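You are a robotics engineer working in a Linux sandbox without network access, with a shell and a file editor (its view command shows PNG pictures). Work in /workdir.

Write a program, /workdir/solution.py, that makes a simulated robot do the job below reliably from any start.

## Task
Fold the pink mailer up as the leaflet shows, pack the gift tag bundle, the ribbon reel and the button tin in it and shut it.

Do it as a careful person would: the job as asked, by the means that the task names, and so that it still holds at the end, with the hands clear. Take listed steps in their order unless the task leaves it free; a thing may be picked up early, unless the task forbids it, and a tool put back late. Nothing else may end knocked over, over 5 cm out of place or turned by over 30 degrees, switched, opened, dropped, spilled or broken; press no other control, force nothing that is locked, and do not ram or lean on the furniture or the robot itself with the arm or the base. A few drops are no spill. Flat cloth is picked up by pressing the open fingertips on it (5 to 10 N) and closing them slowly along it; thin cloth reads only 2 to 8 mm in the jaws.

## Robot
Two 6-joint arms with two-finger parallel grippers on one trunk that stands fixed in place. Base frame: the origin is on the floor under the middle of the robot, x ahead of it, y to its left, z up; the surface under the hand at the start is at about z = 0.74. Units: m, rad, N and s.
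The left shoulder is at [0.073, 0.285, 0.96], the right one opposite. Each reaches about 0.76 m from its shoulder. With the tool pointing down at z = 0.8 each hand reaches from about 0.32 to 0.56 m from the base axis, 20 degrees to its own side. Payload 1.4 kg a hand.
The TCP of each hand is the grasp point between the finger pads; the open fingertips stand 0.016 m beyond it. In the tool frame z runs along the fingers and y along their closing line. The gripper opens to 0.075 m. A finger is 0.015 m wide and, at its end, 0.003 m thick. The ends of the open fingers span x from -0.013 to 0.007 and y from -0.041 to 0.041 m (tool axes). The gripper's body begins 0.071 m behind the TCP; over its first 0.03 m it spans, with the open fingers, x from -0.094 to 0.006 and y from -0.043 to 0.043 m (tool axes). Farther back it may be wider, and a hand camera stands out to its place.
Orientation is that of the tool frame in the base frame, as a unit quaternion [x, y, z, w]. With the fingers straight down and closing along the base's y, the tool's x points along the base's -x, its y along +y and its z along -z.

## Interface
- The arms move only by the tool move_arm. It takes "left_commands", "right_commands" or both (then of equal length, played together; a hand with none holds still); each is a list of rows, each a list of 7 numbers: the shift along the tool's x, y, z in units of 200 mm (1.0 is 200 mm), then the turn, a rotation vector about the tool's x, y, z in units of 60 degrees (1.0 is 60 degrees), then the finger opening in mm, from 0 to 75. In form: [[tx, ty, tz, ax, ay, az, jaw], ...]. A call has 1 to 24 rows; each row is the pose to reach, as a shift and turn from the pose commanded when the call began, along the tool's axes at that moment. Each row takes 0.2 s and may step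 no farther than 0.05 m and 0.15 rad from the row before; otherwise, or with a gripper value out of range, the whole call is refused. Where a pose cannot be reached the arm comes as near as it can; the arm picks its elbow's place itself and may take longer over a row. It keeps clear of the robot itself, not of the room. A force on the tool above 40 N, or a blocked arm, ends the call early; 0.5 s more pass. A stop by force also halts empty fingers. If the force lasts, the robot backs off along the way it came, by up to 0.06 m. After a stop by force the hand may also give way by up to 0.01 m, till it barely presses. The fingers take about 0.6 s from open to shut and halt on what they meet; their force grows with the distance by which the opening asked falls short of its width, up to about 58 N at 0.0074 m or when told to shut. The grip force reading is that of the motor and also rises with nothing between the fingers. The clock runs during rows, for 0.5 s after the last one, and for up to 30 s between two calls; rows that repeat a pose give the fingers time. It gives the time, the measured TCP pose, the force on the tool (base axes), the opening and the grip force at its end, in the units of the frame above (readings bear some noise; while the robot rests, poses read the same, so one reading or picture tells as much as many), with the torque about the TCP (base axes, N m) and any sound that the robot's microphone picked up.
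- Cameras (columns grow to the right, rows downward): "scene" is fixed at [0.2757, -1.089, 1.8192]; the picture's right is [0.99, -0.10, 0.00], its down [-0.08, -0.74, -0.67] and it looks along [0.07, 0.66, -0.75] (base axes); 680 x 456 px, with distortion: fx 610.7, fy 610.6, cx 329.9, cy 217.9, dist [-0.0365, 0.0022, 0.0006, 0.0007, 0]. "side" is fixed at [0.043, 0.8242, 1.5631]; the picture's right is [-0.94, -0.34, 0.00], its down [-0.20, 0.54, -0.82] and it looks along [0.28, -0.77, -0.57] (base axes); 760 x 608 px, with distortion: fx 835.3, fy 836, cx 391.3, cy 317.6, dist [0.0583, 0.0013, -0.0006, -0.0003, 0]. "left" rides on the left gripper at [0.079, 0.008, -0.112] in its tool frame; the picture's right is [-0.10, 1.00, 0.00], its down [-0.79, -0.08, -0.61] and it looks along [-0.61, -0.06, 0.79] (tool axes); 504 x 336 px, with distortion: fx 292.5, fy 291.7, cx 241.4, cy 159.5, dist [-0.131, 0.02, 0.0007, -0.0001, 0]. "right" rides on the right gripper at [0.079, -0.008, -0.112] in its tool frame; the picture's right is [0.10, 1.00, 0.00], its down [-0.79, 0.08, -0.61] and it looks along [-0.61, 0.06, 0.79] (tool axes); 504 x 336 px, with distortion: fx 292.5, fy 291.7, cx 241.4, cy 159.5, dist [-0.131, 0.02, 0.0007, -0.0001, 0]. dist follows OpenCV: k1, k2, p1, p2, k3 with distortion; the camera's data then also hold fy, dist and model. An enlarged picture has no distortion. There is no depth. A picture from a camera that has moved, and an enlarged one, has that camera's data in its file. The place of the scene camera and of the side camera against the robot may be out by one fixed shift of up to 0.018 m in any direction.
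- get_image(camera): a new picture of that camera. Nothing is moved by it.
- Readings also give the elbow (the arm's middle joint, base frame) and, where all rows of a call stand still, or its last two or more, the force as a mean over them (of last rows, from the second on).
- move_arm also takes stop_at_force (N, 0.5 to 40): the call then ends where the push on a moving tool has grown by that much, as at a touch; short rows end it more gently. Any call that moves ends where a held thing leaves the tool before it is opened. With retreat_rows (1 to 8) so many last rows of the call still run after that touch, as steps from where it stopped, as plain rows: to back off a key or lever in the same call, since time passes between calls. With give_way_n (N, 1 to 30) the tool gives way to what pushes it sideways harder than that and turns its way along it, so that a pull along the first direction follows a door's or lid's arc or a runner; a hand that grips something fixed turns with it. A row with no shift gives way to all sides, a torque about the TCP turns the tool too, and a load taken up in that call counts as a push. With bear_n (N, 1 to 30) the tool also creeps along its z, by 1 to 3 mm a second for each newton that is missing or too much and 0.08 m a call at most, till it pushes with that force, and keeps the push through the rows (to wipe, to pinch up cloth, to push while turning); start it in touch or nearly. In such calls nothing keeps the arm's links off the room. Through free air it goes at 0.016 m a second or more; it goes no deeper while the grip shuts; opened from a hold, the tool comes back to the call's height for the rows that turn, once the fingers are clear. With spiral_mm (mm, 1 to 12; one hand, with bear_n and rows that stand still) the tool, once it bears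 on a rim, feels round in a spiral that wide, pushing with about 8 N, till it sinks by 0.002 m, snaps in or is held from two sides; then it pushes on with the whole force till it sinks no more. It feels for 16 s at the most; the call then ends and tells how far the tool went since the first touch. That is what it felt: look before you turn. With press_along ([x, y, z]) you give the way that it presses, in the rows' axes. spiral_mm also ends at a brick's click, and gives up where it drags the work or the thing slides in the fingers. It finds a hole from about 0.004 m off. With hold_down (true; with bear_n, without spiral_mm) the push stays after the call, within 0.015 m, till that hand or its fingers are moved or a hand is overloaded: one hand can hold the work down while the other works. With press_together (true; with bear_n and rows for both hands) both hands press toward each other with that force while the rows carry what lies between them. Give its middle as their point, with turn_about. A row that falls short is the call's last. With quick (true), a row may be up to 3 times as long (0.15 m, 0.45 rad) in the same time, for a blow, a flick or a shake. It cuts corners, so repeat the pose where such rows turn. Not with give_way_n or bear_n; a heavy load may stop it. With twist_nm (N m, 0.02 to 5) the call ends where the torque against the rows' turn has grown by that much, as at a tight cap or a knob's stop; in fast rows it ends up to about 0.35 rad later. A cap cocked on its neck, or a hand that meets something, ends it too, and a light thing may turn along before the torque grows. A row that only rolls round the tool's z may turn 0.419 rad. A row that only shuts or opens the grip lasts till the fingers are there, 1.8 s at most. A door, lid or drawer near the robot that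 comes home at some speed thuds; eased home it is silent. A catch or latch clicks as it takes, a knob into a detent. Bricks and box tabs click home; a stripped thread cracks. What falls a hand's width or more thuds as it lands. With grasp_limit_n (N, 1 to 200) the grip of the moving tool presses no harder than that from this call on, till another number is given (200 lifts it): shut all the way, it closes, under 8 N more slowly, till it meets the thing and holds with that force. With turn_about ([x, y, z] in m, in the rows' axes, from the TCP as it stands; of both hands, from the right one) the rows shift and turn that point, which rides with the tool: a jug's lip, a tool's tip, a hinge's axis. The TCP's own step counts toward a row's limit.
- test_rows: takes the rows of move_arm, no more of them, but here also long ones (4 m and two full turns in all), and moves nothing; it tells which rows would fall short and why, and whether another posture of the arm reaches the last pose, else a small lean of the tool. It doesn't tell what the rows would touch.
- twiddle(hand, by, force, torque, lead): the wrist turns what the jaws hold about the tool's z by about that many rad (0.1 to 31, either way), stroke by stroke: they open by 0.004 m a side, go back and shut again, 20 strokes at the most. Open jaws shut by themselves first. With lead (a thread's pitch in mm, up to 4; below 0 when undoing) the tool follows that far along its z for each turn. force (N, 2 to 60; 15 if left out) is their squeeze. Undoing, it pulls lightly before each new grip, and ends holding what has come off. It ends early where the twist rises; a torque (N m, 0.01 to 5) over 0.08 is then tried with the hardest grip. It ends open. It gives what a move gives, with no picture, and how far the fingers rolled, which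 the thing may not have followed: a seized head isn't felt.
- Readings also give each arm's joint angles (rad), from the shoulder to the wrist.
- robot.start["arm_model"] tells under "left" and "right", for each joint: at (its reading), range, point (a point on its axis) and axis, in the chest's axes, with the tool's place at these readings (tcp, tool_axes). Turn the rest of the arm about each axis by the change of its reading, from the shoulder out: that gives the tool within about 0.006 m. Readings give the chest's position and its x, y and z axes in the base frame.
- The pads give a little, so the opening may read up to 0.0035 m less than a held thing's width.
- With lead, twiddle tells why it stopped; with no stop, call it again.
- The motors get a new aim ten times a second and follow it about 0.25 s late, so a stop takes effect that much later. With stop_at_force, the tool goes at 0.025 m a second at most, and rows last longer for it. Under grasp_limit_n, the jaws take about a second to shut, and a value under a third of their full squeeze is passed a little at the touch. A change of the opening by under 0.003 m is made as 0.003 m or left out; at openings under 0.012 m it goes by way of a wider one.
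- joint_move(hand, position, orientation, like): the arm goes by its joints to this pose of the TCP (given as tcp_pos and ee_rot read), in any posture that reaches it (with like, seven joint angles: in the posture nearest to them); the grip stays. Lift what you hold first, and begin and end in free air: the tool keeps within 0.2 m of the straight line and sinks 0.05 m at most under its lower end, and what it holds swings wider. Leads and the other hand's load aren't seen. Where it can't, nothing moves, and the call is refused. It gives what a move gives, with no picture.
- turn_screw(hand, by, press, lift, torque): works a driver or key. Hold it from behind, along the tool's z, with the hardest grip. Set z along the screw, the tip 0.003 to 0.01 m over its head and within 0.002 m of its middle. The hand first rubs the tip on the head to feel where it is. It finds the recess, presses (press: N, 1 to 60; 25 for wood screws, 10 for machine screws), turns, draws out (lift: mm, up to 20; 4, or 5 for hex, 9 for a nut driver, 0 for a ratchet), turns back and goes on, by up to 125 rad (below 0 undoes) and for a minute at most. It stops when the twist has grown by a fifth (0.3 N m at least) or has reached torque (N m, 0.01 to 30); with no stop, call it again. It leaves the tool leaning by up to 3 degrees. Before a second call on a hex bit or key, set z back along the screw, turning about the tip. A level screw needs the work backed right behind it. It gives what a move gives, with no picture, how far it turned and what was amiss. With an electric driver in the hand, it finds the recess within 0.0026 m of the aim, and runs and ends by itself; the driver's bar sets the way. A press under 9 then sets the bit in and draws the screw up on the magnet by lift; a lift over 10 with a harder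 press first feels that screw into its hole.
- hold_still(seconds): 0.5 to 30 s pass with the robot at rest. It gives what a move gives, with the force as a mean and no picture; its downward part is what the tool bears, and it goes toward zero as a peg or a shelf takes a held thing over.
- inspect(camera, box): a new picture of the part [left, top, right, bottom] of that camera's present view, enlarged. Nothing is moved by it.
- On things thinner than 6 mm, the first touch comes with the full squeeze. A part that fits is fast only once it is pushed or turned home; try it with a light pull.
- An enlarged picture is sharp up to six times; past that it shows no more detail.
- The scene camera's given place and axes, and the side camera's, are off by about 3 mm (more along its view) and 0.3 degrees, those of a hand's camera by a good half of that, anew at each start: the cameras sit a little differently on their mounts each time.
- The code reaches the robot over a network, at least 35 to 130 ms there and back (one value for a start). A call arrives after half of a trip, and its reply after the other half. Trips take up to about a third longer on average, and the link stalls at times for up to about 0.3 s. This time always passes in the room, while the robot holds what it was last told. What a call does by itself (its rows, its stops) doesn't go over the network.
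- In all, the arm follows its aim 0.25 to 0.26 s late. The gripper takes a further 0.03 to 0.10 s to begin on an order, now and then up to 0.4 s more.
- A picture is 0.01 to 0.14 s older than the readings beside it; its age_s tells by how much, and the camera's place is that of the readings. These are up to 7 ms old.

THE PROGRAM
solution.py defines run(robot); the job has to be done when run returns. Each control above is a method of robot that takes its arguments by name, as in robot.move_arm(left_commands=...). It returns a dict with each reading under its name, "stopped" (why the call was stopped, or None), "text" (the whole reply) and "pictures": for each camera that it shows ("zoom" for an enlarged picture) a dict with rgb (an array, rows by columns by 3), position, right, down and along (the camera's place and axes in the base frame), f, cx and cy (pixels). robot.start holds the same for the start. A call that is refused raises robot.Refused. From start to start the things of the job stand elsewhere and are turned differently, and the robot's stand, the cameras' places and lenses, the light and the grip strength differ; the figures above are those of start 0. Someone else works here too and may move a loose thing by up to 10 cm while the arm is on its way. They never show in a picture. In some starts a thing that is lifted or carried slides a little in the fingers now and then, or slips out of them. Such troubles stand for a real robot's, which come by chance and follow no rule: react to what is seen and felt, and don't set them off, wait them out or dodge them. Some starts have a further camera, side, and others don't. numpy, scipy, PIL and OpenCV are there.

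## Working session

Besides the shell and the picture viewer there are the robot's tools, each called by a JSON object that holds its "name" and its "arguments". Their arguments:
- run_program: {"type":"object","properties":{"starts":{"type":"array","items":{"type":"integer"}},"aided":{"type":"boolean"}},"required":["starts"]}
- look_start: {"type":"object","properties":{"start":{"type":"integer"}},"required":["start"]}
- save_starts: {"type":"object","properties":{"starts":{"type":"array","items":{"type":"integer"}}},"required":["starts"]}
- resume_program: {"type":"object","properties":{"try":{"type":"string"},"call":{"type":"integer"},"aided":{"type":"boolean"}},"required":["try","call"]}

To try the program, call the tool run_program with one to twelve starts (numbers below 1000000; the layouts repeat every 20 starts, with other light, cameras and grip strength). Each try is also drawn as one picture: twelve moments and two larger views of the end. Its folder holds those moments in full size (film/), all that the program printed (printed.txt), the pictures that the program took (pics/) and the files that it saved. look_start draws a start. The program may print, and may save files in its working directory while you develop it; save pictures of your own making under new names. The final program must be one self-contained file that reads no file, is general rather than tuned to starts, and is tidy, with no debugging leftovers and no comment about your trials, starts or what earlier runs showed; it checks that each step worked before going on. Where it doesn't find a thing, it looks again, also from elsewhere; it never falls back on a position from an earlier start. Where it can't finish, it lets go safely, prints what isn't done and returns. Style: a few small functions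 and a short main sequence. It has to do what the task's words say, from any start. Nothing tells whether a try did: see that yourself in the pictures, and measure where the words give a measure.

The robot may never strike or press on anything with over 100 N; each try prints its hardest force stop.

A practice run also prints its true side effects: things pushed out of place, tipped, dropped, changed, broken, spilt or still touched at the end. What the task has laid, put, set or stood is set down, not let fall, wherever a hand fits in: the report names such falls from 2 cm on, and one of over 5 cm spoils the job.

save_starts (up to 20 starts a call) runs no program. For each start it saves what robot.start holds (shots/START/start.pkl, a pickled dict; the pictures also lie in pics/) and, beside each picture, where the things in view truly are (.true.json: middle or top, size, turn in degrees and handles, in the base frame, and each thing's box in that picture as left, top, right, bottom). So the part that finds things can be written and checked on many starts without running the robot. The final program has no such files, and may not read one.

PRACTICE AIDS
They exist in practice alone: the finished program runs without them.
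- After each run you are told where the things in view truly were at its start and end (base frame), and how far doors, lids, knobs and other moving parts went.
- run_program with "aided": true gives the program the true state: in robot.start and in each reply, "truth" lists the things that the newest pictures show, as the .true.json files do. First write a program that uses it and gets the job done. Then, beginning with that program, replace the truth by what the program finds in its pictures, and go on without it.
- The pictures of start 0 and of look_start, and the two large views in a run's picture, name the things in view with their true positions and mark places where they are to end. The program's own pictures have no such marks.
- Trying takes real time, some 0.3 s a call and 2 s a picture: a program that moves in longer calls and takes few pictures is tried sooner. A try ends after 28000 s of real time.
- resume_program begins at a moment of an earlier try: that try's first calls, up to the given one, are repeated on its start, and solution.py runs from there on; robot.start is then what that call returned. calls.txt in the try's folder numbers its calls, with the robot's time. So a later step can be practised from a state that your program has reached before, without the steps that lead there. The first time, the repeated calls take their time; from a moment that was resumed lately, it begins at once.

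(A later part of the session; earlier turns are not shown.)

{"name": "run_program", "arguments": {"starts": [249,269,289,309,329,349,369,389], "aided": true}}

```text
start 249: the program ran to its end; ended at 212 s after 193 calls; force stops 1, the hardest at 40 N; side effects: none; picture: runs/101_start249/film.png
truly, at the start (base frame, m): pink mailer middle [0.492, 0.074, 0.741], turned -134.0 degrees; gift tag bundle middle [0.577, 0.423, 0.748], turned -75.0 degrees; pink mailer inside top [0.494, 0.071, 0.743], turned -134.0 degrees; ribbon reel middle [0.42, -0.248, 0.748], turned -19.0 degrees; button tin middle [0.509, -0.257, 0.748], turned -154.0 degrees; pink mailer right inner wall middle [0.368, -0.055, 0.741], turned to 0.0 degrees (shut 90.0, open 0.0); pink mailer right wall top middle [0.388, -0.034, 0.741], turned to -0.0 degrees (shut 90.0, open 0.0); pink mailer right outer wall middle [0.408, -0.012, 0.741], turned to -0.0 degrees (shut 90.0, open 0.0); pink mailer right back ear middle [0.469, -0.06, 0.741], turned to 0.0 degrees (shut 90.0, open 0.0); pink mailer right front ear middle [0.359, 0.046, 0.741], turned to -0.0 degrees (shut 90.0, open 0.0); pink mailer right lid wing middle [0.533, -0.106, 0.741], turned to 0.0 degrees (shut 90.0, open 0.0); pink mailer front wall middle [0.435, 0.128, 0.741], turned to 0.0 degrees (shut 90.0, open 0.0); pink mailer back wall middle [0.548, 0.02, 0.741], turned to -0.0 degrees (shut 90.0, open 0.0); pink mailer left front ear middle [0.514, 0.208, 0.741], turned to -0.0 degrees (shut 90.0, open 0.0); pink mailer lid middle [0.603, -0.033, 0.741], turned to -0.0 degrees (shut 90.0, open 0.0); pink mailer left outer wall middle [0.575, 0.161, 0.741], turned to -0.0 degrees (shut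 90.0, open 0.0)
truly, at the end (base frame, m): pink mailer middle [0.444, 0.002, 0.742], turned -94.0 degrees; gift tag bundle middle [0.577, 0.423, 0.748], turned -75.0 degrees; pink mailer inside top [0.448, 0.002, 0.743], turned -94.0 degrees; ribbon reel middle [0.418, -0.324, 0.748], turned -16.0 degrees; button tin middle [0.513, -0.335, 0.748], turned -155.0 degrees; pink mailer right inner wall middle [0.43, -0.177, 0.742], turned to -0.0 degrees (shut 90.0, open 0.0); pink mailer left inner wall middle [0.457, 0.18, 0.742], turned to 0.1 degrees (shut 90.0, open 0.0); pink mailer right wall top middle [0.432, -0.148, 0.742], turned to 0.4 degrees (shut 90.0, open 0.0); pink mailer left wall top middle [0.455, 0.151, 0.742], turned to 0.2 degrees (shut 90.0, open 0.0); pink mailer left outer wall middle [0.453, 0.121, 0.742], turned to 0.1 degrees (shut 90.0, open 0.0); pink mailer right outer wall middle [0.435, -0.118, 0.742], turned to 0.2 degrees (shut 90.0, open 0.0); pink mailer right front ear middle [0.359, -0.104, 0.742], turned to 0.7 degrees (shut 90.0, open 0.0); pink mailer left front ear middle [0.376, 0.12, 0.742], turned to 0.3 degrees (shut 90.0, open 0.0); pink mailer left back ear middle [0.529, 0.108, 0.742], turned to 0.2 degrees (shut 90.0, open 0.0); pink mailer right back ear middle [0.512, -0.116, 0.742], turned to 0.2 degrees (shut 90.0, open 0.0); pink mailer left lid wing middle [0.606, 0.091, 0.742], turned to 0.1 degrees (shut 90.0, open 0.0)
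truly, parts that move: pink mailer right inner wall turns from 90 (shut) to 0 (open) degrees: 0 at the start, 0 to 0 on the way, -0 at the end; pink mailer right wall top turns from 90 (shut) to 0 (open) degrees: -0 at the start, -0 to 0.5 on the way, 0.4 at the end; pink mailer right outer wall turns from 90 (shut) to 0 (open) degrees: -0 at the start, -0 to 0.6 on the way, 0.2 at the end; pink mailer right back ear turns from 90 (shut) to 0 (open) degrees: 0 at the start, -0.1 to 0.2 on the way, 0.2 at the end; pink mailer right front ear turns from 90 (shut) to 0 (open) degrees: -0 at the start, -0 to 0.7 on the way, 0.7 at the end; pink mailer right lid wing turns from 90 (shut) to 0 (open) degrees: 0 at the start, 0 to 0.1 on the way, 0.1 at the end; pink mailer front wall turns from 90 (shut) to 0 (open) degrees: 0 at the start, 0 to 0.6 on the way, 0 at the end; pink mailer back wall turns from 90 (shut) to 0 (open) degrees: -0 at the start, -0 to -0 on the way, -0 at the end
FAILED no flip @ fold_walls

start 269: the program ran to its end; ended at 219 s after 205 calls; force stops 0; side effects: none; picture: runs/101_start269/film.png
truly, at the start (base frame, m): pink mailer middle [0.492, 0.074, 0.741], turned -134.0 degrees; gift tag bundle middle [0.577, 0.423, 0.748], turned -75.0 degrees; pink mailer inside top [0.494, 0.071, 0.743], turned -134.0 degrees; ribbon reel middle [0.42, -0.248, 0.748], turned -19.0 degrees; button tin middle [0.509, -0.257, 0.748], turned -154.0 degrees; pink mailer right inner wall middle [0.368, -0.055, 0.741], turned to 0.0 degrees (shut 90.0, open 0.0); pink mailer right wall top middle [0.388, -0.034, 0.741], turned to -0.0 degrees (shut 90.0, open 0.0); pink mailer right outer wall middle [0.408, -0.013, 0.741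], turned to -0.0 degrees (shut 90.0, open 0.0); pink mailer right front ear middle [0.359, 0.046, 0.741], turned to -0.0 degrees (shut 90.0, open 0.0); pink mailer right back ear middle [0.469, -0.06, 0.741], turned to 0.0 degrees (shut 90.0, open 0.0); pink mailer right lid wing middle [0.533, -0.107, 0.741], turned to 0.0 degrees (shut 90.0, open 0.0); pink mailer front wall middle [0.436, 0.128, 0.741], turned to 0.0 degrees (shut 90.0, open 0.0); pink mailer back wall middle [0.548, 0.02, 0.741], turned to -0.0 degrees (shut 90.0, open 0.0); pink mailer left front ear middle [0.514, 0.208, 0.741], turned to -0.0 degrees (shut 90.0, open 0.0); pink mailer lid middle [0.603, -0.033, 0.741], turned to -0.0 degrees (shut 90.0, open 0.0); pink mailer left outer wall middle [0.575, 0.16, 0.741], turned to -0.0 degrees (shut 90.0, open 0.0)
truly, at the end (base frame, m): pink mailer middle [0.439, 0.0, 0.742], turned -95.0 degrees; gift tag bundle middle [0.577, 0.423, 0.748], turned -75.0 degrees; pink mailer inside top [0.443, 0.0, 0.743], turned -95.0 degrees; ribbon reel middle [0.415, -0.329, 0.748], turned -16.0 degrees; button tin middle [0.509, -0.337, 0.748], turned -155.0 degrees; pink mailer right inner wall middle [0.423, -0.178, 0.742], turned to -0.0 degrees (shut 90.0, open 0.0); pink mailer left inner wall middle [0.454, 0.178, 0.742], turned to 0.0 degrees (shut 90.0, open 0.0); pink mailer right wall top middle [0.426, -0.149, 0.742], turned to 0.4 degrees (shut 90.0, open 0.0); pink mailer left wall top middle [0.452, 0.15, 0.742], turned to 0.3 degrees (shut 90.0, open 0.0); pink mailer right outer wall middle [0.428, -0.119, 0.742], turned to 0.2 degrees (shut 90.0, open 0.0); pink mailer left outer wall middle [0.449, 0.12, 0.742], turned to 0.4 degrees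 (shut 90.0, open 0.0); pink mailer right front ear middle [0.353, -0.105, 0.744], turned to 0.2 degrees (shut 90.0, open 0.0); pink mailer left front ear middle [0.372, 0.119, 0.744], turned to 0.1 degrees (shut 90.0, open 0.0); pink mailer right back ear middle [0.505, -0.118, 0.742], turned to 0.2 degrees (shut 90.0, open 0.0); pink mailer left back ear middle [0.525, 0.105, 0.742], turned to 0.3 degrees (shut 90.0, open 0.0); pink mailer right lid wing middle [0.584, -0.114, 0.742], turned to 0.1 degrees (shut 90.0, open 0.0)
truly, parts that move: pink mailer right inner wall turns from 90 (shut) to 0 (open) degrees: 0 at the start, 0 to 0 on the way, -0 at the end; pink mailer right wall top turns from 90 (shut) to 0 (open) degrees: -0 at the start, -0 to 0.5 on the way, 0.4 at the end; pink mailer right outer wall turns from 90 (shut) to 0 (open) degrees: -0 at the start, -0 to 0.4 on the way, 0.2 at the end; pink mailer right front ear turns from 90 (shut) to 0 (open) degrees: -0 at the start, -0 to 0.2 on the way, 0.2 at the end; pink mailer right back ear turns from 90 (shut) to 0 (open) degrees: 0 at the start, -0.1 to 0.2 on the way, 0.2 at the end; pink mailer right lid wing turns from 90 (shut) to 0 (open) degrees: 0 at the start, 0 to 0.1 on the way, 0.1 at the end; pink mailer front wall turns from 90 (shut) to 0 (open) degrees: 0 at the start, 0 to 4.8 on the way, 4.8 at the end; pink mailer back wall turns from 90 (shut) to 0 (open) degrees: -0 at the start, -0 to 0.2 on the way, -0 at the end
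FAILED no flip @ fold_walls

start 289: the program ran to its end; ended at 177 s after 157 calls; force stops 0; side effects: none; picture: runs/101_start289/film.png
truly, at the start (base frame, m): pink mailer middle [0.492, 0.074, 0.741], turned -134.0 degrees; gift tag bundle middle [0.577, 0.423, 0.748], turned -75.0 degrees; pink mailer inside top [0.494, 0.071, 0.743], turned -134.0 degrees; ribbon reel middle [0.42, -0.248, 0.748], turned -19.0 degrees; button tin middle [0.509, -0.257, 0.748], turned -154.0 degrees; pink mailer right inner wall middle [0.368, -0.055, 0.741], turned to 0.0 degrees (shut 90.0, open 0.0); pink mailer right wall top middle [0.388, -0.034, 0.741], turned to -0.0 degrees (shut 90.0, open 0.0); pink mailer right outer wall middle [0.408, -0.012, 0.741], turned to -0.0 degrees (shut 90.0, open 0.0); pink mailer right back ear middle [0.469, -0.06, 0.741], turned to 0.0 degrees (shut 90.0, open 0.0); pink mailer right front ear middle [0.359, 0.046, 0.741], turned to -0.0 degrees (shut 90.0, open 0.0); pink mailer front wall middle [0.435, 0.128, 0.741], turned to 0.0 degrees (shut 90.0, open 0.0); pink mailer right lid wing middle [0.533, -0.106, 0.741], turned to 0.0 degrees (shut 90.0, open 0.0); pink mailer back wall middle [0.548, 0.02, 0.741], turned to -0.0 degrees (shut 90.0, open 0.0); pink mailer left front ear middle [0.514, 0.208, 0.741], turned to -0.0 degrees (shut 90.0, open 0.0); pink mailer lid middle [0.603, -0.033, 0.741], turned to -0.0 degrees (shut 90.0, open 0.0); pink mailer left outer wall middle [0.575, 0.161, 0.741], turned to -0.0 degrees (shut 90.0, open 0.0)
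truly, at the end (base frame, m): pink mailer middle [0.473, 0.0, 0.741], turned -95.0 degrees; gift tag bundle middle [0.577, 0.423, 0.748], turned -75.0 degrees; pink mailer inside top [0.477, 0.0, 0.743], turned -95.0 degrees; ribbon reel middle [0.418, -0.327, 0.748], turned -14.0 degrees; button tin middle [0.512, -0.333, 0.748], turned -154.0 degrees; pink mailer right inner wall middle [0.458, -0.178, 0.743], turned to -0.0 degrees (shut 90.0, open 0.0); pink mailer left inner wall middle [0.488, 0.178, 0.742], turned to -0.0 degrees (shut 90.0, open 0.0); pink mailer right wall top middle [0.46, -0.149, 0.742], turned to 0.6 degrees (shut 90.0, open 0.0); pink mailer left wall top middle [0.485, 0.149, 0.742], turned to 0.2 degrees (shut 90.0, open 0.0); pink mailer right outer wall middle [0.463, -0.12, 0.742], turned to 0.5 degrees (shut 90.0, open 0.0); pink mailer left outer wall middle [0.483, 0.119, 0.742], turned to 0.2 degrees (shut 90.0, open 0.0); pink mailer right front ear middle [0.388, -0.106, 0.747], turned to 0.0 degrees (shut 90.0, open 0.0); pink mailer left front ear middle [0.407, 0.118, 0.747], turned to 0.1 degrees (shut 90.0, open 0.0); pink mailer right back ear middle [0.54, -0.118, 0.742], turned to 0.1 degrees (shut 90.0, open 0.0); pink mailer left back ear middle [0.559, 0.105, 0.742], turned to 0.2 degrees (shut 90.0, open 0.0); pink mailer right lid wing middle [0.619, -0.114, 0.742], turned to 0.0 degrees (shut 90.0, open 0.0)
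truly, parts that move: pink mailer right inner wall turns from 90 (shut) to 0 (open) degrees: 0 at the start, 0 to 0 on the way, -0 at the end; pink mailer right wall top turns from 90 (shut) to 0 (open) degrees: -0 at the start, -0 to 0.7 on the way, 0.6 at the end; pink mailer right outer wall turns from 90 (shut) to 0 (open) degrees: -0 at the start, -0 to 0.9 on the way, 0.5 at the end; pink mailer right back ear turns from 90 (shut) to 0 (open) degrees: 0 at the start, 0 to 0.1 on the way, 0.1 at the end; pink mailer right front ear turns from 90 (shut) to 0 (open) degrees: -0 at the start, -0 to -0 on the way, 0 at the end; pink mailer front wall turns from 90 (shut) to 0 (open) degrees: 0 at the start, 0 to 31.1 on the way, 12.6 at the end; pink mailer right lid wing turns from 90 (shut) to 0 (open) degrees: 0 at the start, 0 to 0 on the way, 0 at the end; pink mailer back wall turns from 90 (shut) to 0 (open) degrees: -0 at the start, -0 to -0 on the way, 0 at the end
done

start 309: the program ran to its end; ended at 161 s after 130 calls; force stops 0; side effects: none; picture: runs/101_start309/film.png
truly, at the start (base frame, m): pink mailer middle [0.492, 0.074, 0.741], turned -134.0 degrees; gift tag bundle middle [0.577, 0.423, 0.748], turned -75.0 degrees; pink mailer inside top [0.494, 0.071, 0.743], turned -134.0 degrees; ribbon reel middle [0.42, -0.248, 0.748], turned -19.0 degrees; button tin middle [0.509, -0.257, 0.748], turned -154.0 degrees; pink mailer right inner wall middle [0.368, -0.055, 0.741], turned to 0.0 degrees (shut 90.0, open 0.0); pink mailer right wall top middle [0.388, -0.034, 0.741], turned to -0.0 degrees (shut 90.0, open 0.0); pink mailer right outer wall middle [0.408, -0.013, 0.741], turned to -0.0 degrees (shut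 90.0, open 0.0); pink mailer right front ear middle [0.359, 0.046, 0.741], turned to -0.0 degrees (shut 90.0, open 0.0); pink mailer right back ear middle [0.469, -0.06, 0.741], turned to 0.0 degrees (shut 90.0, open 0.0); pink mailer right lid wing middle [0.533, -0.107, 0.741], turned to 0.0 degrees (shut 90.0, open 0.0); pink mailer front wall middle [0.436, 0.128, 0.741], turned to 0.0 degrees (shut 90.0, open 0.0); pink mailer back wall middle [0.548, 0.02, 0.741], turned to -0.0 degrees (shut 90.0, open 0.0); pink mailer left front ear middle [0.514, 0.208, 0.741], turned to -0.0 degrees (shut 90.0, open 0.0); pink mailer lid middle [0.603, -0.033, 0.741], turned to -0.0 degrees (shut 90.0, open 0.0); pink mailer left outer wall middle [0.575, 0.16, 0.741], turned to -0.0 degrees (shut 90.0, open 0.0)
truly, at the end (base frame, m): pink mailer middle [0.445, 0.002, 0.742], turned -94.0 degrees; gift tag bundle middle [0.577, 0.423, 0.748], turned -75.0 degrees; pink mailer inside top [0.449, 0.001, 0.743], turned -94.0 degrees; ribbon reel middle [0.417, -0.326, 0.748], turned -16.0 degrees; button tin middle [0.512, -0.332, 0.748], turned -154.0 degrees; pink mailer right inner wall middle [0.433, -0.177, 0.742], turned to 0.0 degrees (shut 90.0, open 0.0); pink mailer left inner wall middle [0.457, 0.18, 0.742], turned to -0.0 degrees (shut 90.0, open 0.0); pink mailer right wall top middle [0.435, -0.148, 0.742], turned to 0.4 degrees (shut 90.0, open 0.0); pink mailer left wall top middle [0.455, 0.151, 0.742], turned to 0.4 degrees (shut 90.0, open 0.0); pink mailer right outer wall middle [0.437, -0.118, 0.742], turned to 0.2 degrees (shut 90.0, open 0.0); pink mailer left outer wall middle [0.453, 0.121, 0.742], turned to 0.0 degrees (shut 90.0, open 0.0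); pink mailer right front ear middle [0.362, -0.105, 0.748], turned to 0.0 degrees (shut 90.0, open 0.0); pink mailer left front ear middle [0.377, 0.119, 0.748], turned to 0.2 degrees (shut 90.0, open 0.0); pink mailer right back ear middle [0.514, -0.115, 0.742], turned to 0.2 degrees (shut 90.0, open 0.0); pink mailer left back ear middle [0.529, 0.109, 0.742], turned to 0.2 degrees (shut 90.0, open 0.0); pink mailer right lid wing middle [0.593, -0.11, 0.742], turned to 0.1 degrees (shut 90.0, open 0.0)
truly, parts that move: pink mailer right inner wall turns from 90 (shut) to 0 (open) degrees: 0 at the start, 0 to 0 on the way, 0 at the end; pink mailer right wall top turns from 90 (shut) to 0 (open) degrees: -0 at the start, -0 to 0.5 on the way, 0.4 at the end; pink mailer right outer wall turns from 90 (shut) to 0 (open) degrees: -0 at the start, -0.1 to 0.3 on the way, 0.2 at the end; pink mailer right front ear turns from 90 (shut) to 0 (open) degrees: -0 at the start, -0 to -0 on the way, 0 at the end; pink mailer right back ear turns from 90 (shut) to 0 (open) degrees: 0 at the start, -0.1 to 0.2 on the way, 0.2 at the end; pink mailer right lid wing turns from 90 (shut) to 0 (open) degrees: 0 at the start, 0 to 0.1 on the way, 0.1 at the end; pink mailer front wall turns from 90 (shut) to 0 (open) degrees: 0 at the start, 0 to 39.6 on the way, 15.7 at the end; pink mailer back wall turns from 90 (shut) to 0 (open) degrees: -0 at the start, -0 to -0 on the way, 0 at the end
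done

start 329: the program ran to its end; ended at 216 s after 198 calls; force stops 0; side effects: none; picture: runs/101_start329/film.png
truly, at the start (base frame, m): pink mailer middle [0.492, 0.074, 0.741], turned -134.0 degrees; gift tag bundle middle [0.577, 0.423, 0.748], turned -75.0 degrees; pink mailer inside top [0.494, 0.071, 0.743], turned -134.0 degrees; ribbon reel middle [0.42, -0.248, 0.748], turned -19.0 degrees; button tin middle [0.509, -0.257, 0.748], turned -154.0 degrees; pink mailer front wall middle [0.436, 0.128, 0.741], turned to 0.0 degrees (shut 90.0, open 0.0); pink mailer right front ear middle [0.359, 0.046, 0.741], turned to -0.0 degrees (shut 90.0, open 0.0); pink mailer left front ear middle [0.514, 0.208, 0.741], turned to -0.0 degrees (shut 90.0, open 0.0); pink mailer right outer wall middle [0.408, -0.013, 0.741], turned to -0.0 degrees (shut 90.0, open 0.0); pink mailer left outer wall middle [0.575, 0.16, 0.741], turned to -0.0 degrees (shut 90.0, open 0.0); pink mailer right wall top middle [0.388, -0.034, 0.741], turned to -0.0 degrees (shut 90.0, open 0.0); pink mailer left wall top middle [0.595, 0.182, 0.741], turned to -0.0 degrees (shut 90.0, open 0.0); pink mailer right inner wall middle [0.368, -0.055, 0.741], turned to 0.0 degrees (shut 90.0, open 0.0); pink mailer back wall middle [0.548, 0.02, 0.741], turned to -0.0 degrees (shut 90.0, open 0.0); pink mailer left inner wall middle [0.616, 0.203, 0.741], turned to 0.0 degrees (shut 90.0, open 0.0); pink mailer right back ear middle [0.469, -0.06, 0.741], turned to 0.0 degrees (shut 90.0, open 0.0)
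truly, at the end (base frame, m): pink mailer middle [0.447, 0.0, 0.742], turned -93.0 degrees; gift tag bundle middle [0.577, 0.423, 0.748], turned -75.0 degrees; pink mailer inside top [0.451, -0.001, 0.743], turned -93.0 degrees; ribbon reel middle [0.416, -0.332, 0.748], turned -17.0 degrees; button tin middle [0.515, -0.333, 0.748], turned -154.0 degrees; pink mailer right inner wall middle [0.437, -0.179, 0.742], turned to -0.0 degrees (shut 90.0, open 0.0); pink mailer left inner wall middle [0.457, 0.178, 0.742], turned to -0.0 degrees (shut 90.0, open 0.0); pink mailer right wall top middle [0.439, -0.15, 0.742], turned to 0.5 degrees (shut 90.0, open 0.0); pink mailer left wall top middle [0.455, 0.149, 0.742], turned to 0.3 degrees (shut 90.0, open 0.0); pink mailer right outer wall middle [0.441, -0.12, 0.742], turned to 0.3 degrees (shut 90.0, open 0.0); pink mailer left outer wall middle [0.454, 0.119, 0.742], turned to 0.0 degrees (shut 90.0, open 0.0); pink mailer right front ear middle [0.365, -0.108, 0.746], turned to 0.3 degrees (shut 90.0, open 0.0); pink mailer left front ear middle [0.377, 0.116, 0.746], turned to 0.2 degrees (shut 90.0, open 0.0); pink mailer left back ear middle [0.53, 0.107, 0.742], turned to 0.3 degrees (shut 90.0, open 0.0); pink mailer right back ear middle [0.518, -0.117, 0.742], turned to 0.1 degrees (shut 90.0, open 0.0); pink mailer left lid wing middle [0.607, 0.092, 0.742], turned to 0.2 degrees (shut 90.0, open 0.0)
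truly, parts that move: pink mailer front wall turns from 90 (shut) to 0 (open) degrees: 0 at the start, 0 to 30.8 on the way, 10.8 at the end; pink mailer right front ear turns from 90 (shut) to 0 (open) degrees: -0 at the start, -0 to 0.3 on the way, 0.3 at the end; pink mailer left front ear turns from 90 (shut) to 0 (open) degrees: -0 at the start, -0 to 0.2 on the way, 0.2 at the end; pink mailer right outer wall turns from 90 (shut) to 0 (open) degrees: -0 at the start, -0 to 0.5 on the way, 0.3 at the end; pink mailer left outer wall turns from 90 (shut) to 0 (open) degrees: -0 at the start, -0 to 0.2 on the way, 0 at the end; pink mailer right wall top turns from 90 (shut) to 0 (open) degrees: -0 at the start, -0 to 0.5 on the way, 0.5 at the end; pink mailer left wall top turns from 90 (shut) to 0 (open) degrees: -0 at the start, -0 to 0.4 on the way, 0.3 at the end; pink mailer right inner wall turns from 90 (shut) to 0 (open) degrees: 0 at the start, 0 to 0 on the way, -0 at the end
done

start 349: the program ran to its end; ended at 221 s after 201 calls; force stops 0; side effects: none; picture: runs/101_start349/film.png
truly, at the start (base frame, m): pink mailer middle [0.492, 0.074, 0.741], turned -134.0 degrees; gift tag bundle middle [0.577, 0.423, 0.748], turned -75.0 degrees; pink mailer inside top [0.494, 0.071, 0.743], turned -134.0 degrees; ribbon reel middle [0.42, -0.248, 0.748], turned -19.0 degrees; button tin middle [0.509, -0.257, 0.748], turned -154.0 degrees; pink mailer right inner wall middle [0.368, -0.055, 0.741], turned to 0.0 degrees (shut 90.0, open 0.0); pink mailer right wall top middle [0.388, -0.034, 0.741], turned to -0.0 degrees (shut 90.0, open 0.0); pink mailer front wall middle [0.436, 0.128, 0.741], turned to 0.0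 degrees (shut 90.0, open 0.0); pink mailer right outer wall middle [0.408, -0.013, 0.741], turned to -0.0 degrees (shut 90.0, open 0.0); pink mailer right front ear middle [0.359, 0.046, 0.741], turned to -0.0 degrees (shut 90.0, open 0.0); pink mailer right back ear middle [0.469, -0.06, 0.741], turned to 0.0 degrees (shut 90.0, open 0.0); pink mailer left front ear middle [0.514, 0.208, 0.741], turned to -0.0 degrees (shut 90.0, open 0.0); pink mailer right lid wing middle [0.533, -0.107, 0.741], turned to 0.0 degrees (shut 90.0, open 0.0); pink mailer left outer wall middle [0.575, 0.16, 0.741], turned to -0.0 degrees (shut 90.0, open 0.0); pink mailer left wall top middle [0.595, 0.182, 0.741], turned to -0.0 degrees (shut 90.0, open 0.0); pink mailer back wall middle [0.548, 0.02, 0.741], turned to -0.0 degrees (shut 90.0, open 0.0)
truly, at the end (base frame, m): pink mailer middle [0.44, 0.001, 0.742], turned -95.0 degrees; gift tag bundle middle [0.577, 0.423, 0.748], turned -75.0 degrees; pink mailer inside top [0.444, 0.001, 0.743], turned -95.0 degrees; ribbon reel middle [0.418, -0.331, 0.748], turned -16.0 degrees; button tin middle [0.512, -0.336, 0.748], turned -154.0 degrees; pink mailer right inner wall middle [0.423, -0.177, 0.742], turned to 0.0 degrees (shut 90.0, open 0.0); pink mailer left inner wall middle [0.457, 0.179, 0.742], turned to -0.0 degrees (shut 90.0, open 0.0); pink mailer right wall top middle [0.426, -0.148, 0.742], turned to 0.5 degrees (shut 90.0, open 0.0); pink mailer left wall top middle [0.454, 0.151, 0.742], turned to 0.4 degrees (shut 90.0, open 0.0); pink mailer right outer wall middle [0.429, -0.118, 0.742], turned to 0.1 degrees (shut 90.0, open 0.0); pink mailer left outer wall middle [0.451, 0.121, 0.742], turned to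 0.1 degrees (shut 90.0, open 0.0); pink mailer left front ear middle [0.375, 0.12, 0.746], turned to 0.3 degrees (shut 90.0, open 0.0); pink mailer right front ear middle [0.354, -0.103, 0.746], turned to 0.1 degrees (shut 90.0, open 0.0); pink mailer right back ear middle [0.506, -0.118, 0.742], turned to 0.2 degrees (shut 90.0, open 0.0); pink mailer left back ear middle [0.527, 0.106, 0.742], turned to 0.3 degrees (shut 90.0, open 0.0); pink mailer right lid wing middle [0.585, -0.114, 0.742], turned to 0.1 degrees (shut 90.0, open 0.0)
truly, parts that move: pink mailer right inner wall turns from 90 (shut) to 0 (open) degrees: 0 at the start, 0 to 0 on the way, 0 at the end; pink mailer right wall top turns from 90 (shut) to 0 (open) degrees: -0 at the start, -0 to 0.5 on the way, 0.5 at the end; pink mailer front wall turns from 90 (shut) to 0 (open) degrees: 0 at the start, 0 to 10.3 on the way, 10.3 at the end; pink mailer right outer wall turns from 90 (shut) to 0 (open) degrees: -0 at the start, -0 to 0.5 on the way, 0.1 at the end; pink mailer right front ear turns from 90 (shut) to 0 (open) degrees: -0 at the start, -0 to 0.1 on the way, 0.1 at the end; pink mailer right back ear turns from 90 (shut) to 0 (open) degrees: 0 at the start, -0.1 to 0.2 on the way, 0.2 at the end; pink mailer left front ear turns from 90 (shut) to 0 (open) degrees: -0 at the start, -0 to 0.3 on the way, 0.3 at the end; pink mailer right lid wing turns from 90 (shut) to 0 (open) degrees: 0 at the start, 0 to 0.1 on the way, 0.1 at the end
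done

start 369: the program ran to its end; ended at 163 s after 139 calls; force stops 0; side effects: none; picture: runs/101_start369/film.png
truly, at the start (base frame, m): pink mailer middle [0.492, 0.074, 0.741], turned -134.0 degrees; gift tag bundle middle [0.577, 0.423, 0.748], turned -75.0 degrees; pink mailer inside top [0.494, 0.071, 0.743], turned -134.0 degrees; ribbon reel middle [0.42, -0.248, 0.748], turned -19.0 degrees; button tin middle [0.509, -0.257, 0.748], turned -154.0 degrees; cage door middle [0.483, -0.693, 0.8], turned -90.0 degrees; cage side middle [0.543, -0.693, 0.8], turned -90.0 degrees; cage side middle [0.603, -0.693, 0.8], turned -90.0 degrees; slotted stand middle [0.573, -0.693, 0.749], turned -90.0 degrees; cage side middle [0.663, -0.693, 0.8], turned -90.0 degrees; pink mailer left front ear middle [0.514, 0.208, 0.741], turned to -0.0 degrees (shut 90.0, open 0.0)
truly, at the end (base frame, m): pink mailer middle [0.449, 0.005, 0.742], turned -94.0 degrees; gift tag bundle middle [0.577, 0.423, 0.748], turned -75.0 degrees; pink mailer inside top [0.453, 0.004, 0.743], turned -94.0 degrees; ribbon reel middle [0.416, -0.329, 0.748], turned -16.0 degrees; button tin middle [0.514, -0.334, 0.748], turned -154.0 degrees; pink mailer right inner wall middle [0.435, -0.174, 0.742], turned to -0.0 degrees (shut 90.0, open 0.0); pink mailer left inner wall middle [0.463, 0.183, 0.742], turned to -0.0 degrees (shut 90.0, open 0.0); pink mailer left wall top middle [0.46, 0.154, 0.742], turned to 0.3 degrees (shut 90.0, open 0.0); pink mailer right wall top middle [0.438, -0.145, 0.742], turned to 0.5 degrees (shut 90.0, open 0.0); pink mailer left outer wall middle [0.458, 0.124, 0.742], turned to 0.2 degrees (shut 90.0, open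 0.0); pink mailer right outer wall middle [0.44, -0.115, 0.742], turned to 0.2 degrees (shut 90.0, open 0.0); pink mailer left front ear middle [0.382, 0.122, 0.747], turned to 0.2 degrees (shut 90.0, open 0.0); pink mailer right front ear middle [0.365, -0.101, 0.747], turned to 0.0 degrees (shut 90.0, open 0.0); pink mailer left back ear middle [0.534, 0.111, 0.742], turned to 0.3 degrees (shut 90.0, open 0.0); pink mailer right back ear middle [0.517, -0.113, 0.742], turned to 0.2 degrees (shut 90.0, open 0.0); pink mailer left lid wing middle [0.611, 0.094, 0.742], turned to 0.2 degrees (shut 90.0, open 0.0)
truly, parts that move: pink mailer left front ear turns from 90 (shut) to 0 (open) degrees: -0 at the start, -0 to 0.2 on the way, 0.2 at the end; pink mailer front wall turns from 90 (shut) to 0 (open) degrees: 0 at the start, 0 to 30.6 on the way, 12.6 at the end; pink mailer right inner wall turns from 90 (shut) to 0 (open) degrees: 0 at the start, 0 to 0 on the way, -0 at the end; pink mailer right front ear turns from 90 (shut) to 0 (open) degrees: -0 at the start, -0 to -0 on the way, 0 at the end; pink mailer right wall top turns from 90 (shut) to 0 (open) degrees: -0 at the start, -0 to 0.6 on the way, 0.5 at the end; pink mailer right back ear turns from 90 (shut) to 0 (open) degrees: 0 at the start, -0.2 to 0.2 on the way, 0.2 at the end; pink mailer right outer wall turns from 90 (shut) to 0 (open) degrees: -0 at the start, -0 to 0.7 on the way, 0.2 at the end; pink mailer right lid wing turns from 90 (shut) to 0 (open) degrees: 0 at the start, 0 to 0 on the way, 0 at the end
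done

start 389: the program ran to its end; ended at 191 s after 164 calls; force stops 0; side effects: none; picture: runs/101_start389/film.png
truly, at the start (base frame, m): pink mailer middle [0.492, 0.074, 0.741], turned -134.0 degrees; gift tag bundle middle [0.577, 0.423, 0.748], turned -75.0 degrees; pink mailer inside top [0.494, 0.071, 0.743], turned -134.0 degrees; ribbon reel middle [0.42, -0.248, 0.748], turned -19.0 degrees; button tin middle [0.509, -0.257, 0.748], turned -154.0 degrees; pink mailer front wall middle [0.435, 0.128, 0.741], turned to 0.0 degrees (shut 90.0, open 0.0); pink mailer right front ear middle [0.359, 0.046, 0.741], turned to -0.0 degrees (shut 90.0, open 0.0); pink mailer left front ear middle [0.514, 0.208, 0.741], turned to -0.0 degrees (shut 90.0, open 0.0); pink mailer right inner wall middle [0.368, -0.055, 0.741], turned to 0.0 degrees (shut 90.0, open 0.0); pink mailer right outer wall middle [0.408, -0.012, 0.741], turned to -0.0 degrees (shut 90.0, open 0.0); pink mailer right wall top middle [0.388, -0.034, 0.741], turned to -0.0 degrees (shut 90.0, open 0.0); pink mailer left outer wall middle [0.575, 0.161, 0.741], turned to -0.0 degrees (shut 90.0, open 0.0); pink mailer left wall top middle [0.595, 0.182, 0.741], turned to -0.0 degrees (shut 90.0, open 0.0); pink mailer left inner wall middle [0.615, 0.203, 0.741], turned to 0.0 degrees (shut 90.0, open 0.0); pink mailer back wall middle [0.548, 0.02, 0.741], turned to -0.0 degrees (shut 90.0, open 0.0); pink mailer right back ear middle [0.469, -0.06, 0.741], turned to 0.0 degrees (shut 90.0, open 0.0)
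truly, at the end (base frame, m): pink mailer middle [0.443, 0.0, 0.742], turned -95.0 degrees; gift tag bundle middle [0.577, 0.423, 0.748], turned -75.0 degrees; pink mailer inside top [0.447, 0.0, 0.743], turned -95.0 degrees; ribbon reel middle [0.416, -0.329, 0.748], turned -19.0 degrees; button tin middle [0.511, -0.332, 0.748], turned -154.0 degrees; pink mailer right inner wall middle [0.427, -0.178, 0.742], turned to -0.0 degrees (shut 90.0, open 0.0); pink mailer left inner wall middle [0.459, 0.179, 0.742], turned to -0.0 degrees (shut 90.0, open 0.0); pink mailer right wall top middle [0.429, -0.149, 0.742], turned to 0.5 degrees (shut 90.0, open 0.0); pink mailer left wall top middle [0.456, 0.15, 0.742], turned to 0.3 degrees (shut 90.0, open 0.0); pink mailer right outer wall middle [0.432, -0.119, 0.742], turned to 0.3 degrees (shut 90.0, open 0.0); pink mailer left outer wall middle [0.453, 0.12, 0.742], turned to 0.2 degrees (shut 90.0, open 0.0); pink mailer right front ear middle [0.357, -0.105, 0.746], turned to 0.2 degrees (shut 90.0, open 0.0); pink mailer left front ear middle [0.377, 0.119, 0.746], turned to 0.1 degrees (shut 90.0, open 0.0); pink mailer right back ear middle [0.509, -0.118, 0.742], turned to 0.3 degrees (shut 90.0, open 0.0); pink mailer left back ear middle [0.529, 0.105, 0.742], turned to 0.2 degrees (shut 90.0, open 0.0); pink mailer left lid wing middle [0.606, 0.087, 0.742], turned to 0.1 degrees (shut 90.0, open 0.0)
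truly, parts that move: pink mailer front wall turns from 90 (shut) to 0 (open) degrees: 0 at the start, 0 to 10.4 on the way, 10.4 at the end; pink mailer right front ear turns from 90 (shut) to 0 (open) degrees: -0 at the start, -0 to 0.2 on the way, 0.2 at the end; pink mailer left front ear turns from 90 (shut) to 0 (open) degrees: -0 at the start, -0 to 0.1 on the way, 0.1 at the end; pink mailer right inner wall turns from 90 (shut) to 0 (open) degrees: 0 at the start, 0 to 0 on the way, -0 at the end; pink mailer right outer wall turns from 90 (shut) to 0 (open) degrees: -0 at the start, -0 to 0.4 on the way, 0.3 at the end; pink mailer right wall top turns from 90 (shut) to 0 (open) degrees: -0 at the start, -0 to 0.5 on the way, 0.5 at the end; pink mailer left outer wall turns from 90 (shut) to 0 (open) degrees: -0 at the start, -0 to 0.2 on the way, 0.2 at the end; pink mailer left wall top turns from 90 (shut) to 0 (open) degrees: -0 at the start, -0 to 0.3 on the way, 0.3 at the end
done
```

```bash
cd /workdir/runs; for f in 101*/log.txt; do echo $f; sed -n '/VAR/,$p' $f | grep -v "CK\|look drag" | cut -c6-110 | sed 's/err([^)]*)//; s/look flip_front.look/L/' | awk '/^snap/{printf " %s\n",$3; next} /^(pressed|squeezed|tilted)/{printf "%s",$0; next} /^L/ && !/front=/{next} {print}'; done
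```

```text
101_start249/log.txt
VAR 1 /workdir/runs/101_start249
pressed tilt 0.2 R (-77 -43 2) e(-2 2 0) F(-3 -3 20) w72.1 front=0
squeezed tilt 0.0 R (-75 -43 2) e(0 2 0) F(-3 -2 21) w65.0 front=0
tilted tilt 21.8 R (-51 -39 5) e(15 6 -13) F(1 1 8) w0.8 front=1
L (431.6 2.5 -5.3) moved(-7.7 0.6 -1.0)  front=0/?
pressed tilt 0.2 R (-76 -42 2) e(-1 3 0) F(1 -0 21) w72.1 front=1
squeezed tilt -0.1 R (-74 -42 2) e(1 3 -0) F(-2 -1 22) w67.1 front=0
tilted tilt 23.8 R (-54 -41 10) e(11 4 -7) F(-1 0 12) w31.4 front=0
L (426.4 3.3 -5.9) moved(-5.1 -0.1 -0.5)  front=-0/?
pressed tilt -0.0 R (-76 -42 2) e(-1 3 0) F(1 1 22) w71.6 front=0
STOP flip_front/jaws stopped in row 1 (right hand): the force on the tool passed its limit at 40 N (the r
look fold_walls/look (436.0 2.6 -4.5) moved(9.7 0.0 1.4)  front=-0/?
FAILED no flip @ fold_walls t=210 real=366 iR=-0 iL=0 tR=0 tL=0 oL=0 oR=0 feR=1 feL=0 beL=0 beR=0 wL=0 ba
101_start269/log.txt
VAR 1 /workdir/runs/101_start269
pressed tilt 0.2 R (-76 -42 2) e(-1 3 -0) F(2 3 20) w71.9 front=0
squeezed tilt -0.1 R (-74 -42 1) e(1 3 -1) F(1 3 20) w63.4 front=0
tilted tilt 23.1 R (-53 -39 5) e(13 6 -13) F(3 3 9) w9.9 front=0
L (424.9 3.6 -7.4) moved(-9.4 1.2 -1.3)  front=0/?
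pressed tilt -0.3 R (-74 -40 1) e(1 5 -1) F(-1 1 21) w71.9 front=0
squeezed tilt -0.4 R (-73 -40 1) e(2 5 -1) F(-2 -1 22) w67.7 front=0
tilted tilt 24.4 R (-52 -38 7) e(14 7 -10) F(4 4 12) w22.4 front=0
L (416.9 4.8 -8.2) moved(-8.2 0.2 -0.8)  front=0/?
pressed tilt 0.1 R (-76 -41 1) e(-1 4 -1) F(-3 -3 22) w71.9 front=0
squeezed tilt -0.0 R (-75 -41 1) e(-0 4 -1) F(-3 -3 21) w63.7 front=1
tilted tilt 22.8 R (-55 -39 6) e(11 6 -12) F(5 4 10) w15.5 front=5
L (429.3 0.7 -5.1) moved(-9.3 0.1 -1.1)  front=5/?
FAILED no flip @ fold_walls t=218 real=386 iR=-0 iL=0 tR=0 tL=0 oR=0 oL=0 feR=0 feL=0 beR=0 beL=0 wR=0 ba
101_start289/log.txt
VAR 2 /workdir/runs/101_start289
pressed tilt -2.9 R (-77 -42 0) e(-2 3 1) F(-0 -2 24) w71.5 front=0
squeezed tilt -2.1 R (-80 -42 -0) e(-5 3 0) F(-1 -1 24) w59.2 front=0
tilted tilt 23.5 R (-73 -43 11) e(-7 2 -6) F(0 3 12) w46.3 front=9
L (463.1 -0.2 -5.0)  front=8/?
pressed tilt -2.4 R (-78 -41 0) e(-3 4 1) F(2 1 25) w71.3 front=9
squeezed tilt -1.9 R (-80 -41 -1) e(-5 4 -0) F(-1 0 24) w61.9 front=9
tilted tilt 23.7 R (-74 -43 12) e(-8 2 -5) F(6 8 16) w48.6 front=31
L (464.0 -0.5 -5.0)  front=12/?
done t=176 real=292 iR=-0 iL=-0 tR=1 tL=0 oR=0 oL=0 feR=0 feL=0 beR=0 beL=0 wR=0 base=0
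101_start309/log.txt
VAR 3 /workdir/runs/101_start309
pressed tilt -7.8 R (-76 -42 -3) e(-2 3 -0) F(-2 -2 23) w72.2 front=0
squeezed tilt -8.1 R (-74 -41 -3) e(0 4 0) F(-3 -2 22) w65.4 front=0
tilted tilt 26.5 R (-72 -41 15) e(-6 4 -3) F(1 3 13) w49.4 front=39
L (436.9 2.0 -3.8)  front=15/?
done t=159 real=277 iR=0 iL=-0 tR=0 tL=0 oR=0 oL=0 feR=0 feL=0 beR=0 beL=0 wR=0 base=0
101_start329/log.txt
VAR 1 /workdir/runs/101_start329
pressed tilt 0.2 R (-77 -42 2) e(-2 3 0) F(-3 -3 22) w72.1 front=0
squeezed tilt -0.2 R (-75 -42 2) e(0 3 0) F(-2 -3 21) w65.3 front=0
tilted tilt 22.3 R (-49 -38 4) e(17 7 -13) F(5 3 12) w0.7 front=1
L (423.7 3.1 -4.8) moved(-8.9 0.2 -0.9)  front=1/?
pressed tilt 0.1 R (-76 -41 3) e(-1 4 1) F(0 1 20) w72.1 front=1
squeezed tilt -0.1 R (-75 -42 2) e(0 3 -0) F(0 3 21) w65.3 front=1
tilted tilt 23.3 R (-49 -37 4) e(17 8 -14) F(-0 -1 10) w0.0 front=2
L (413.9 5.0 -5.9) moved(-9.7 0.7 -1.1)  front=2/?
pressed tilt 0.6 R (-78 -42 3) e(-3 3 1) F(-5 -4 22) w71.7 front=2
squeezed tilt 0.1 R (-75 -42 2) e(-0 3 0) F(-3 -0 22) w61.5 front=2
tilted tilt 25.6 R (-71 -43 15) e(-5 2 -2) F(2 2 13) w54.4 front=31
L (437.8 -0.4 -3.3)  front=10/?
done t=215 real=354 iR=-0 iL=-0 tR=0 tL=0 oR=0 oL=0 feR=0 feL=0 beL=0 beR=0 wL=0 base=0
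101_start349/log.txt
VAR 0 /workdir/runs/101_start349
pressed tilt -3.4 R (-77 -45 -0) e(-2 0 0) F(-4 -5 22) w71.9 front=0
squeezed tilt -3.6 R (-74 -45 -1) e(0 0 -0) F(-3 -4 21) w62.6 front=1
tilted tilt 23.8 R (-55 -43 8) e(11 2 -10) F(4 3 10) w22.3 front=0
L (429.3 2.3 -6.4) moved(-5.1 -0.4 -0.5)  front=0/?
pressed tilt -3.8 R (-77 -44 -2) e(-2 1 -1) F(2 5 18) w72.5 front=0
squeezed tilt -4.2 R (-74 -42 -1) e(1 3 -1) F(0 2 20) w65.7 front=0
tilted tilt 22.9 R (-48 -38 3) e(18 7 -14) F(3 1 12) w0.0 front=0
L (421.8 3.9 -7.4) moved(-7.6 0.2 -0.9)  front=0/?
pressed tilt -3.8 R (-76 -41 -1) e(-1 4 -1) F(1 0 21) w72.2 front=0
squeezed tilt -4.1 R (-75 -43 -2) e(-0 2 -2) F(-0 1 21) w66.7 front=0
tilted tilt 23.9 R (-58 -39 7) e(8 6 -11) F(0 -1 11) w16.4 front=10
L (431.2 1.6 -5.6) moved(-5.9 -0.6 -0.8)  front=10/?
done t=220 real=391 iR=0 iL=-0 tR=0 tL=0 oR=0 oL=0 feL=0 feR=0 beR=0 beL=0 wR=0 base=0
101_start369/log.txt
VAR 3 /workdir/runs/101_start369
pressed tilt -7.6 R (-77 -43 -4) e(-2 2 -1) F(-1 -1 20) w72.4 front=0
squeezed tilt -8.1 R (-75 -43 -4) e(-0 2 -1) F(-1 -2 20) w65.1 front=0
tilted tilt 25.8 R (-69 -42 14) e(-4 3 -4) F(6 7 14) w49.0 front=31
L (440.5 4.8 -4.6) moved(4.7 -0.3 0.3)  front=12/?
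done t=161 real=282 iR=-0 iL=-0 tL=0 tR=0 oL=0 oR=0 feL=0 feR=0 beL=0 beR=0 wL=0 base=0
101_start389/log.txt
VAR 1 /workdir/runs/101_start389
pressed tilt 0.0 R (-76 -42 2) e(-1 3 -0) F(1 2 21) w72.2 front=0
squeezed tilt -0.2 R (-74 -42 2) e(1 3 -0) F(-2 -3 21) w65.7 front=0
tilted tilt 23.1 R (-56 -41 10) e(10 4 -7) F(4 3 12) w34.6 front=1
L (435.1 0.2 -5.0) moved(-5.5 -0.6 -0.5)  front=1/?
pressed tilt 0.3 R (-77 -43 1) e(-2 2 -1) F(1 2 22) w71.6 front=1
squeezed tilt -0.5 R (-74 -41 2) e(1 4 -0) F(1 2 22) w65.0 front=2
tilted tilt 24.9 R (-63 -42 13) e(3 3 -4) F(6 6 12) w46.8 front=10
L (434.5 0.7 -5.1)  front=10/?
done t=189 real=330 iR=-0 iL=-0 tR=0 tL=0 oR=0 oL=0 feR=0 feL=0 beR=0 beL=0 wL=0 base=0
```

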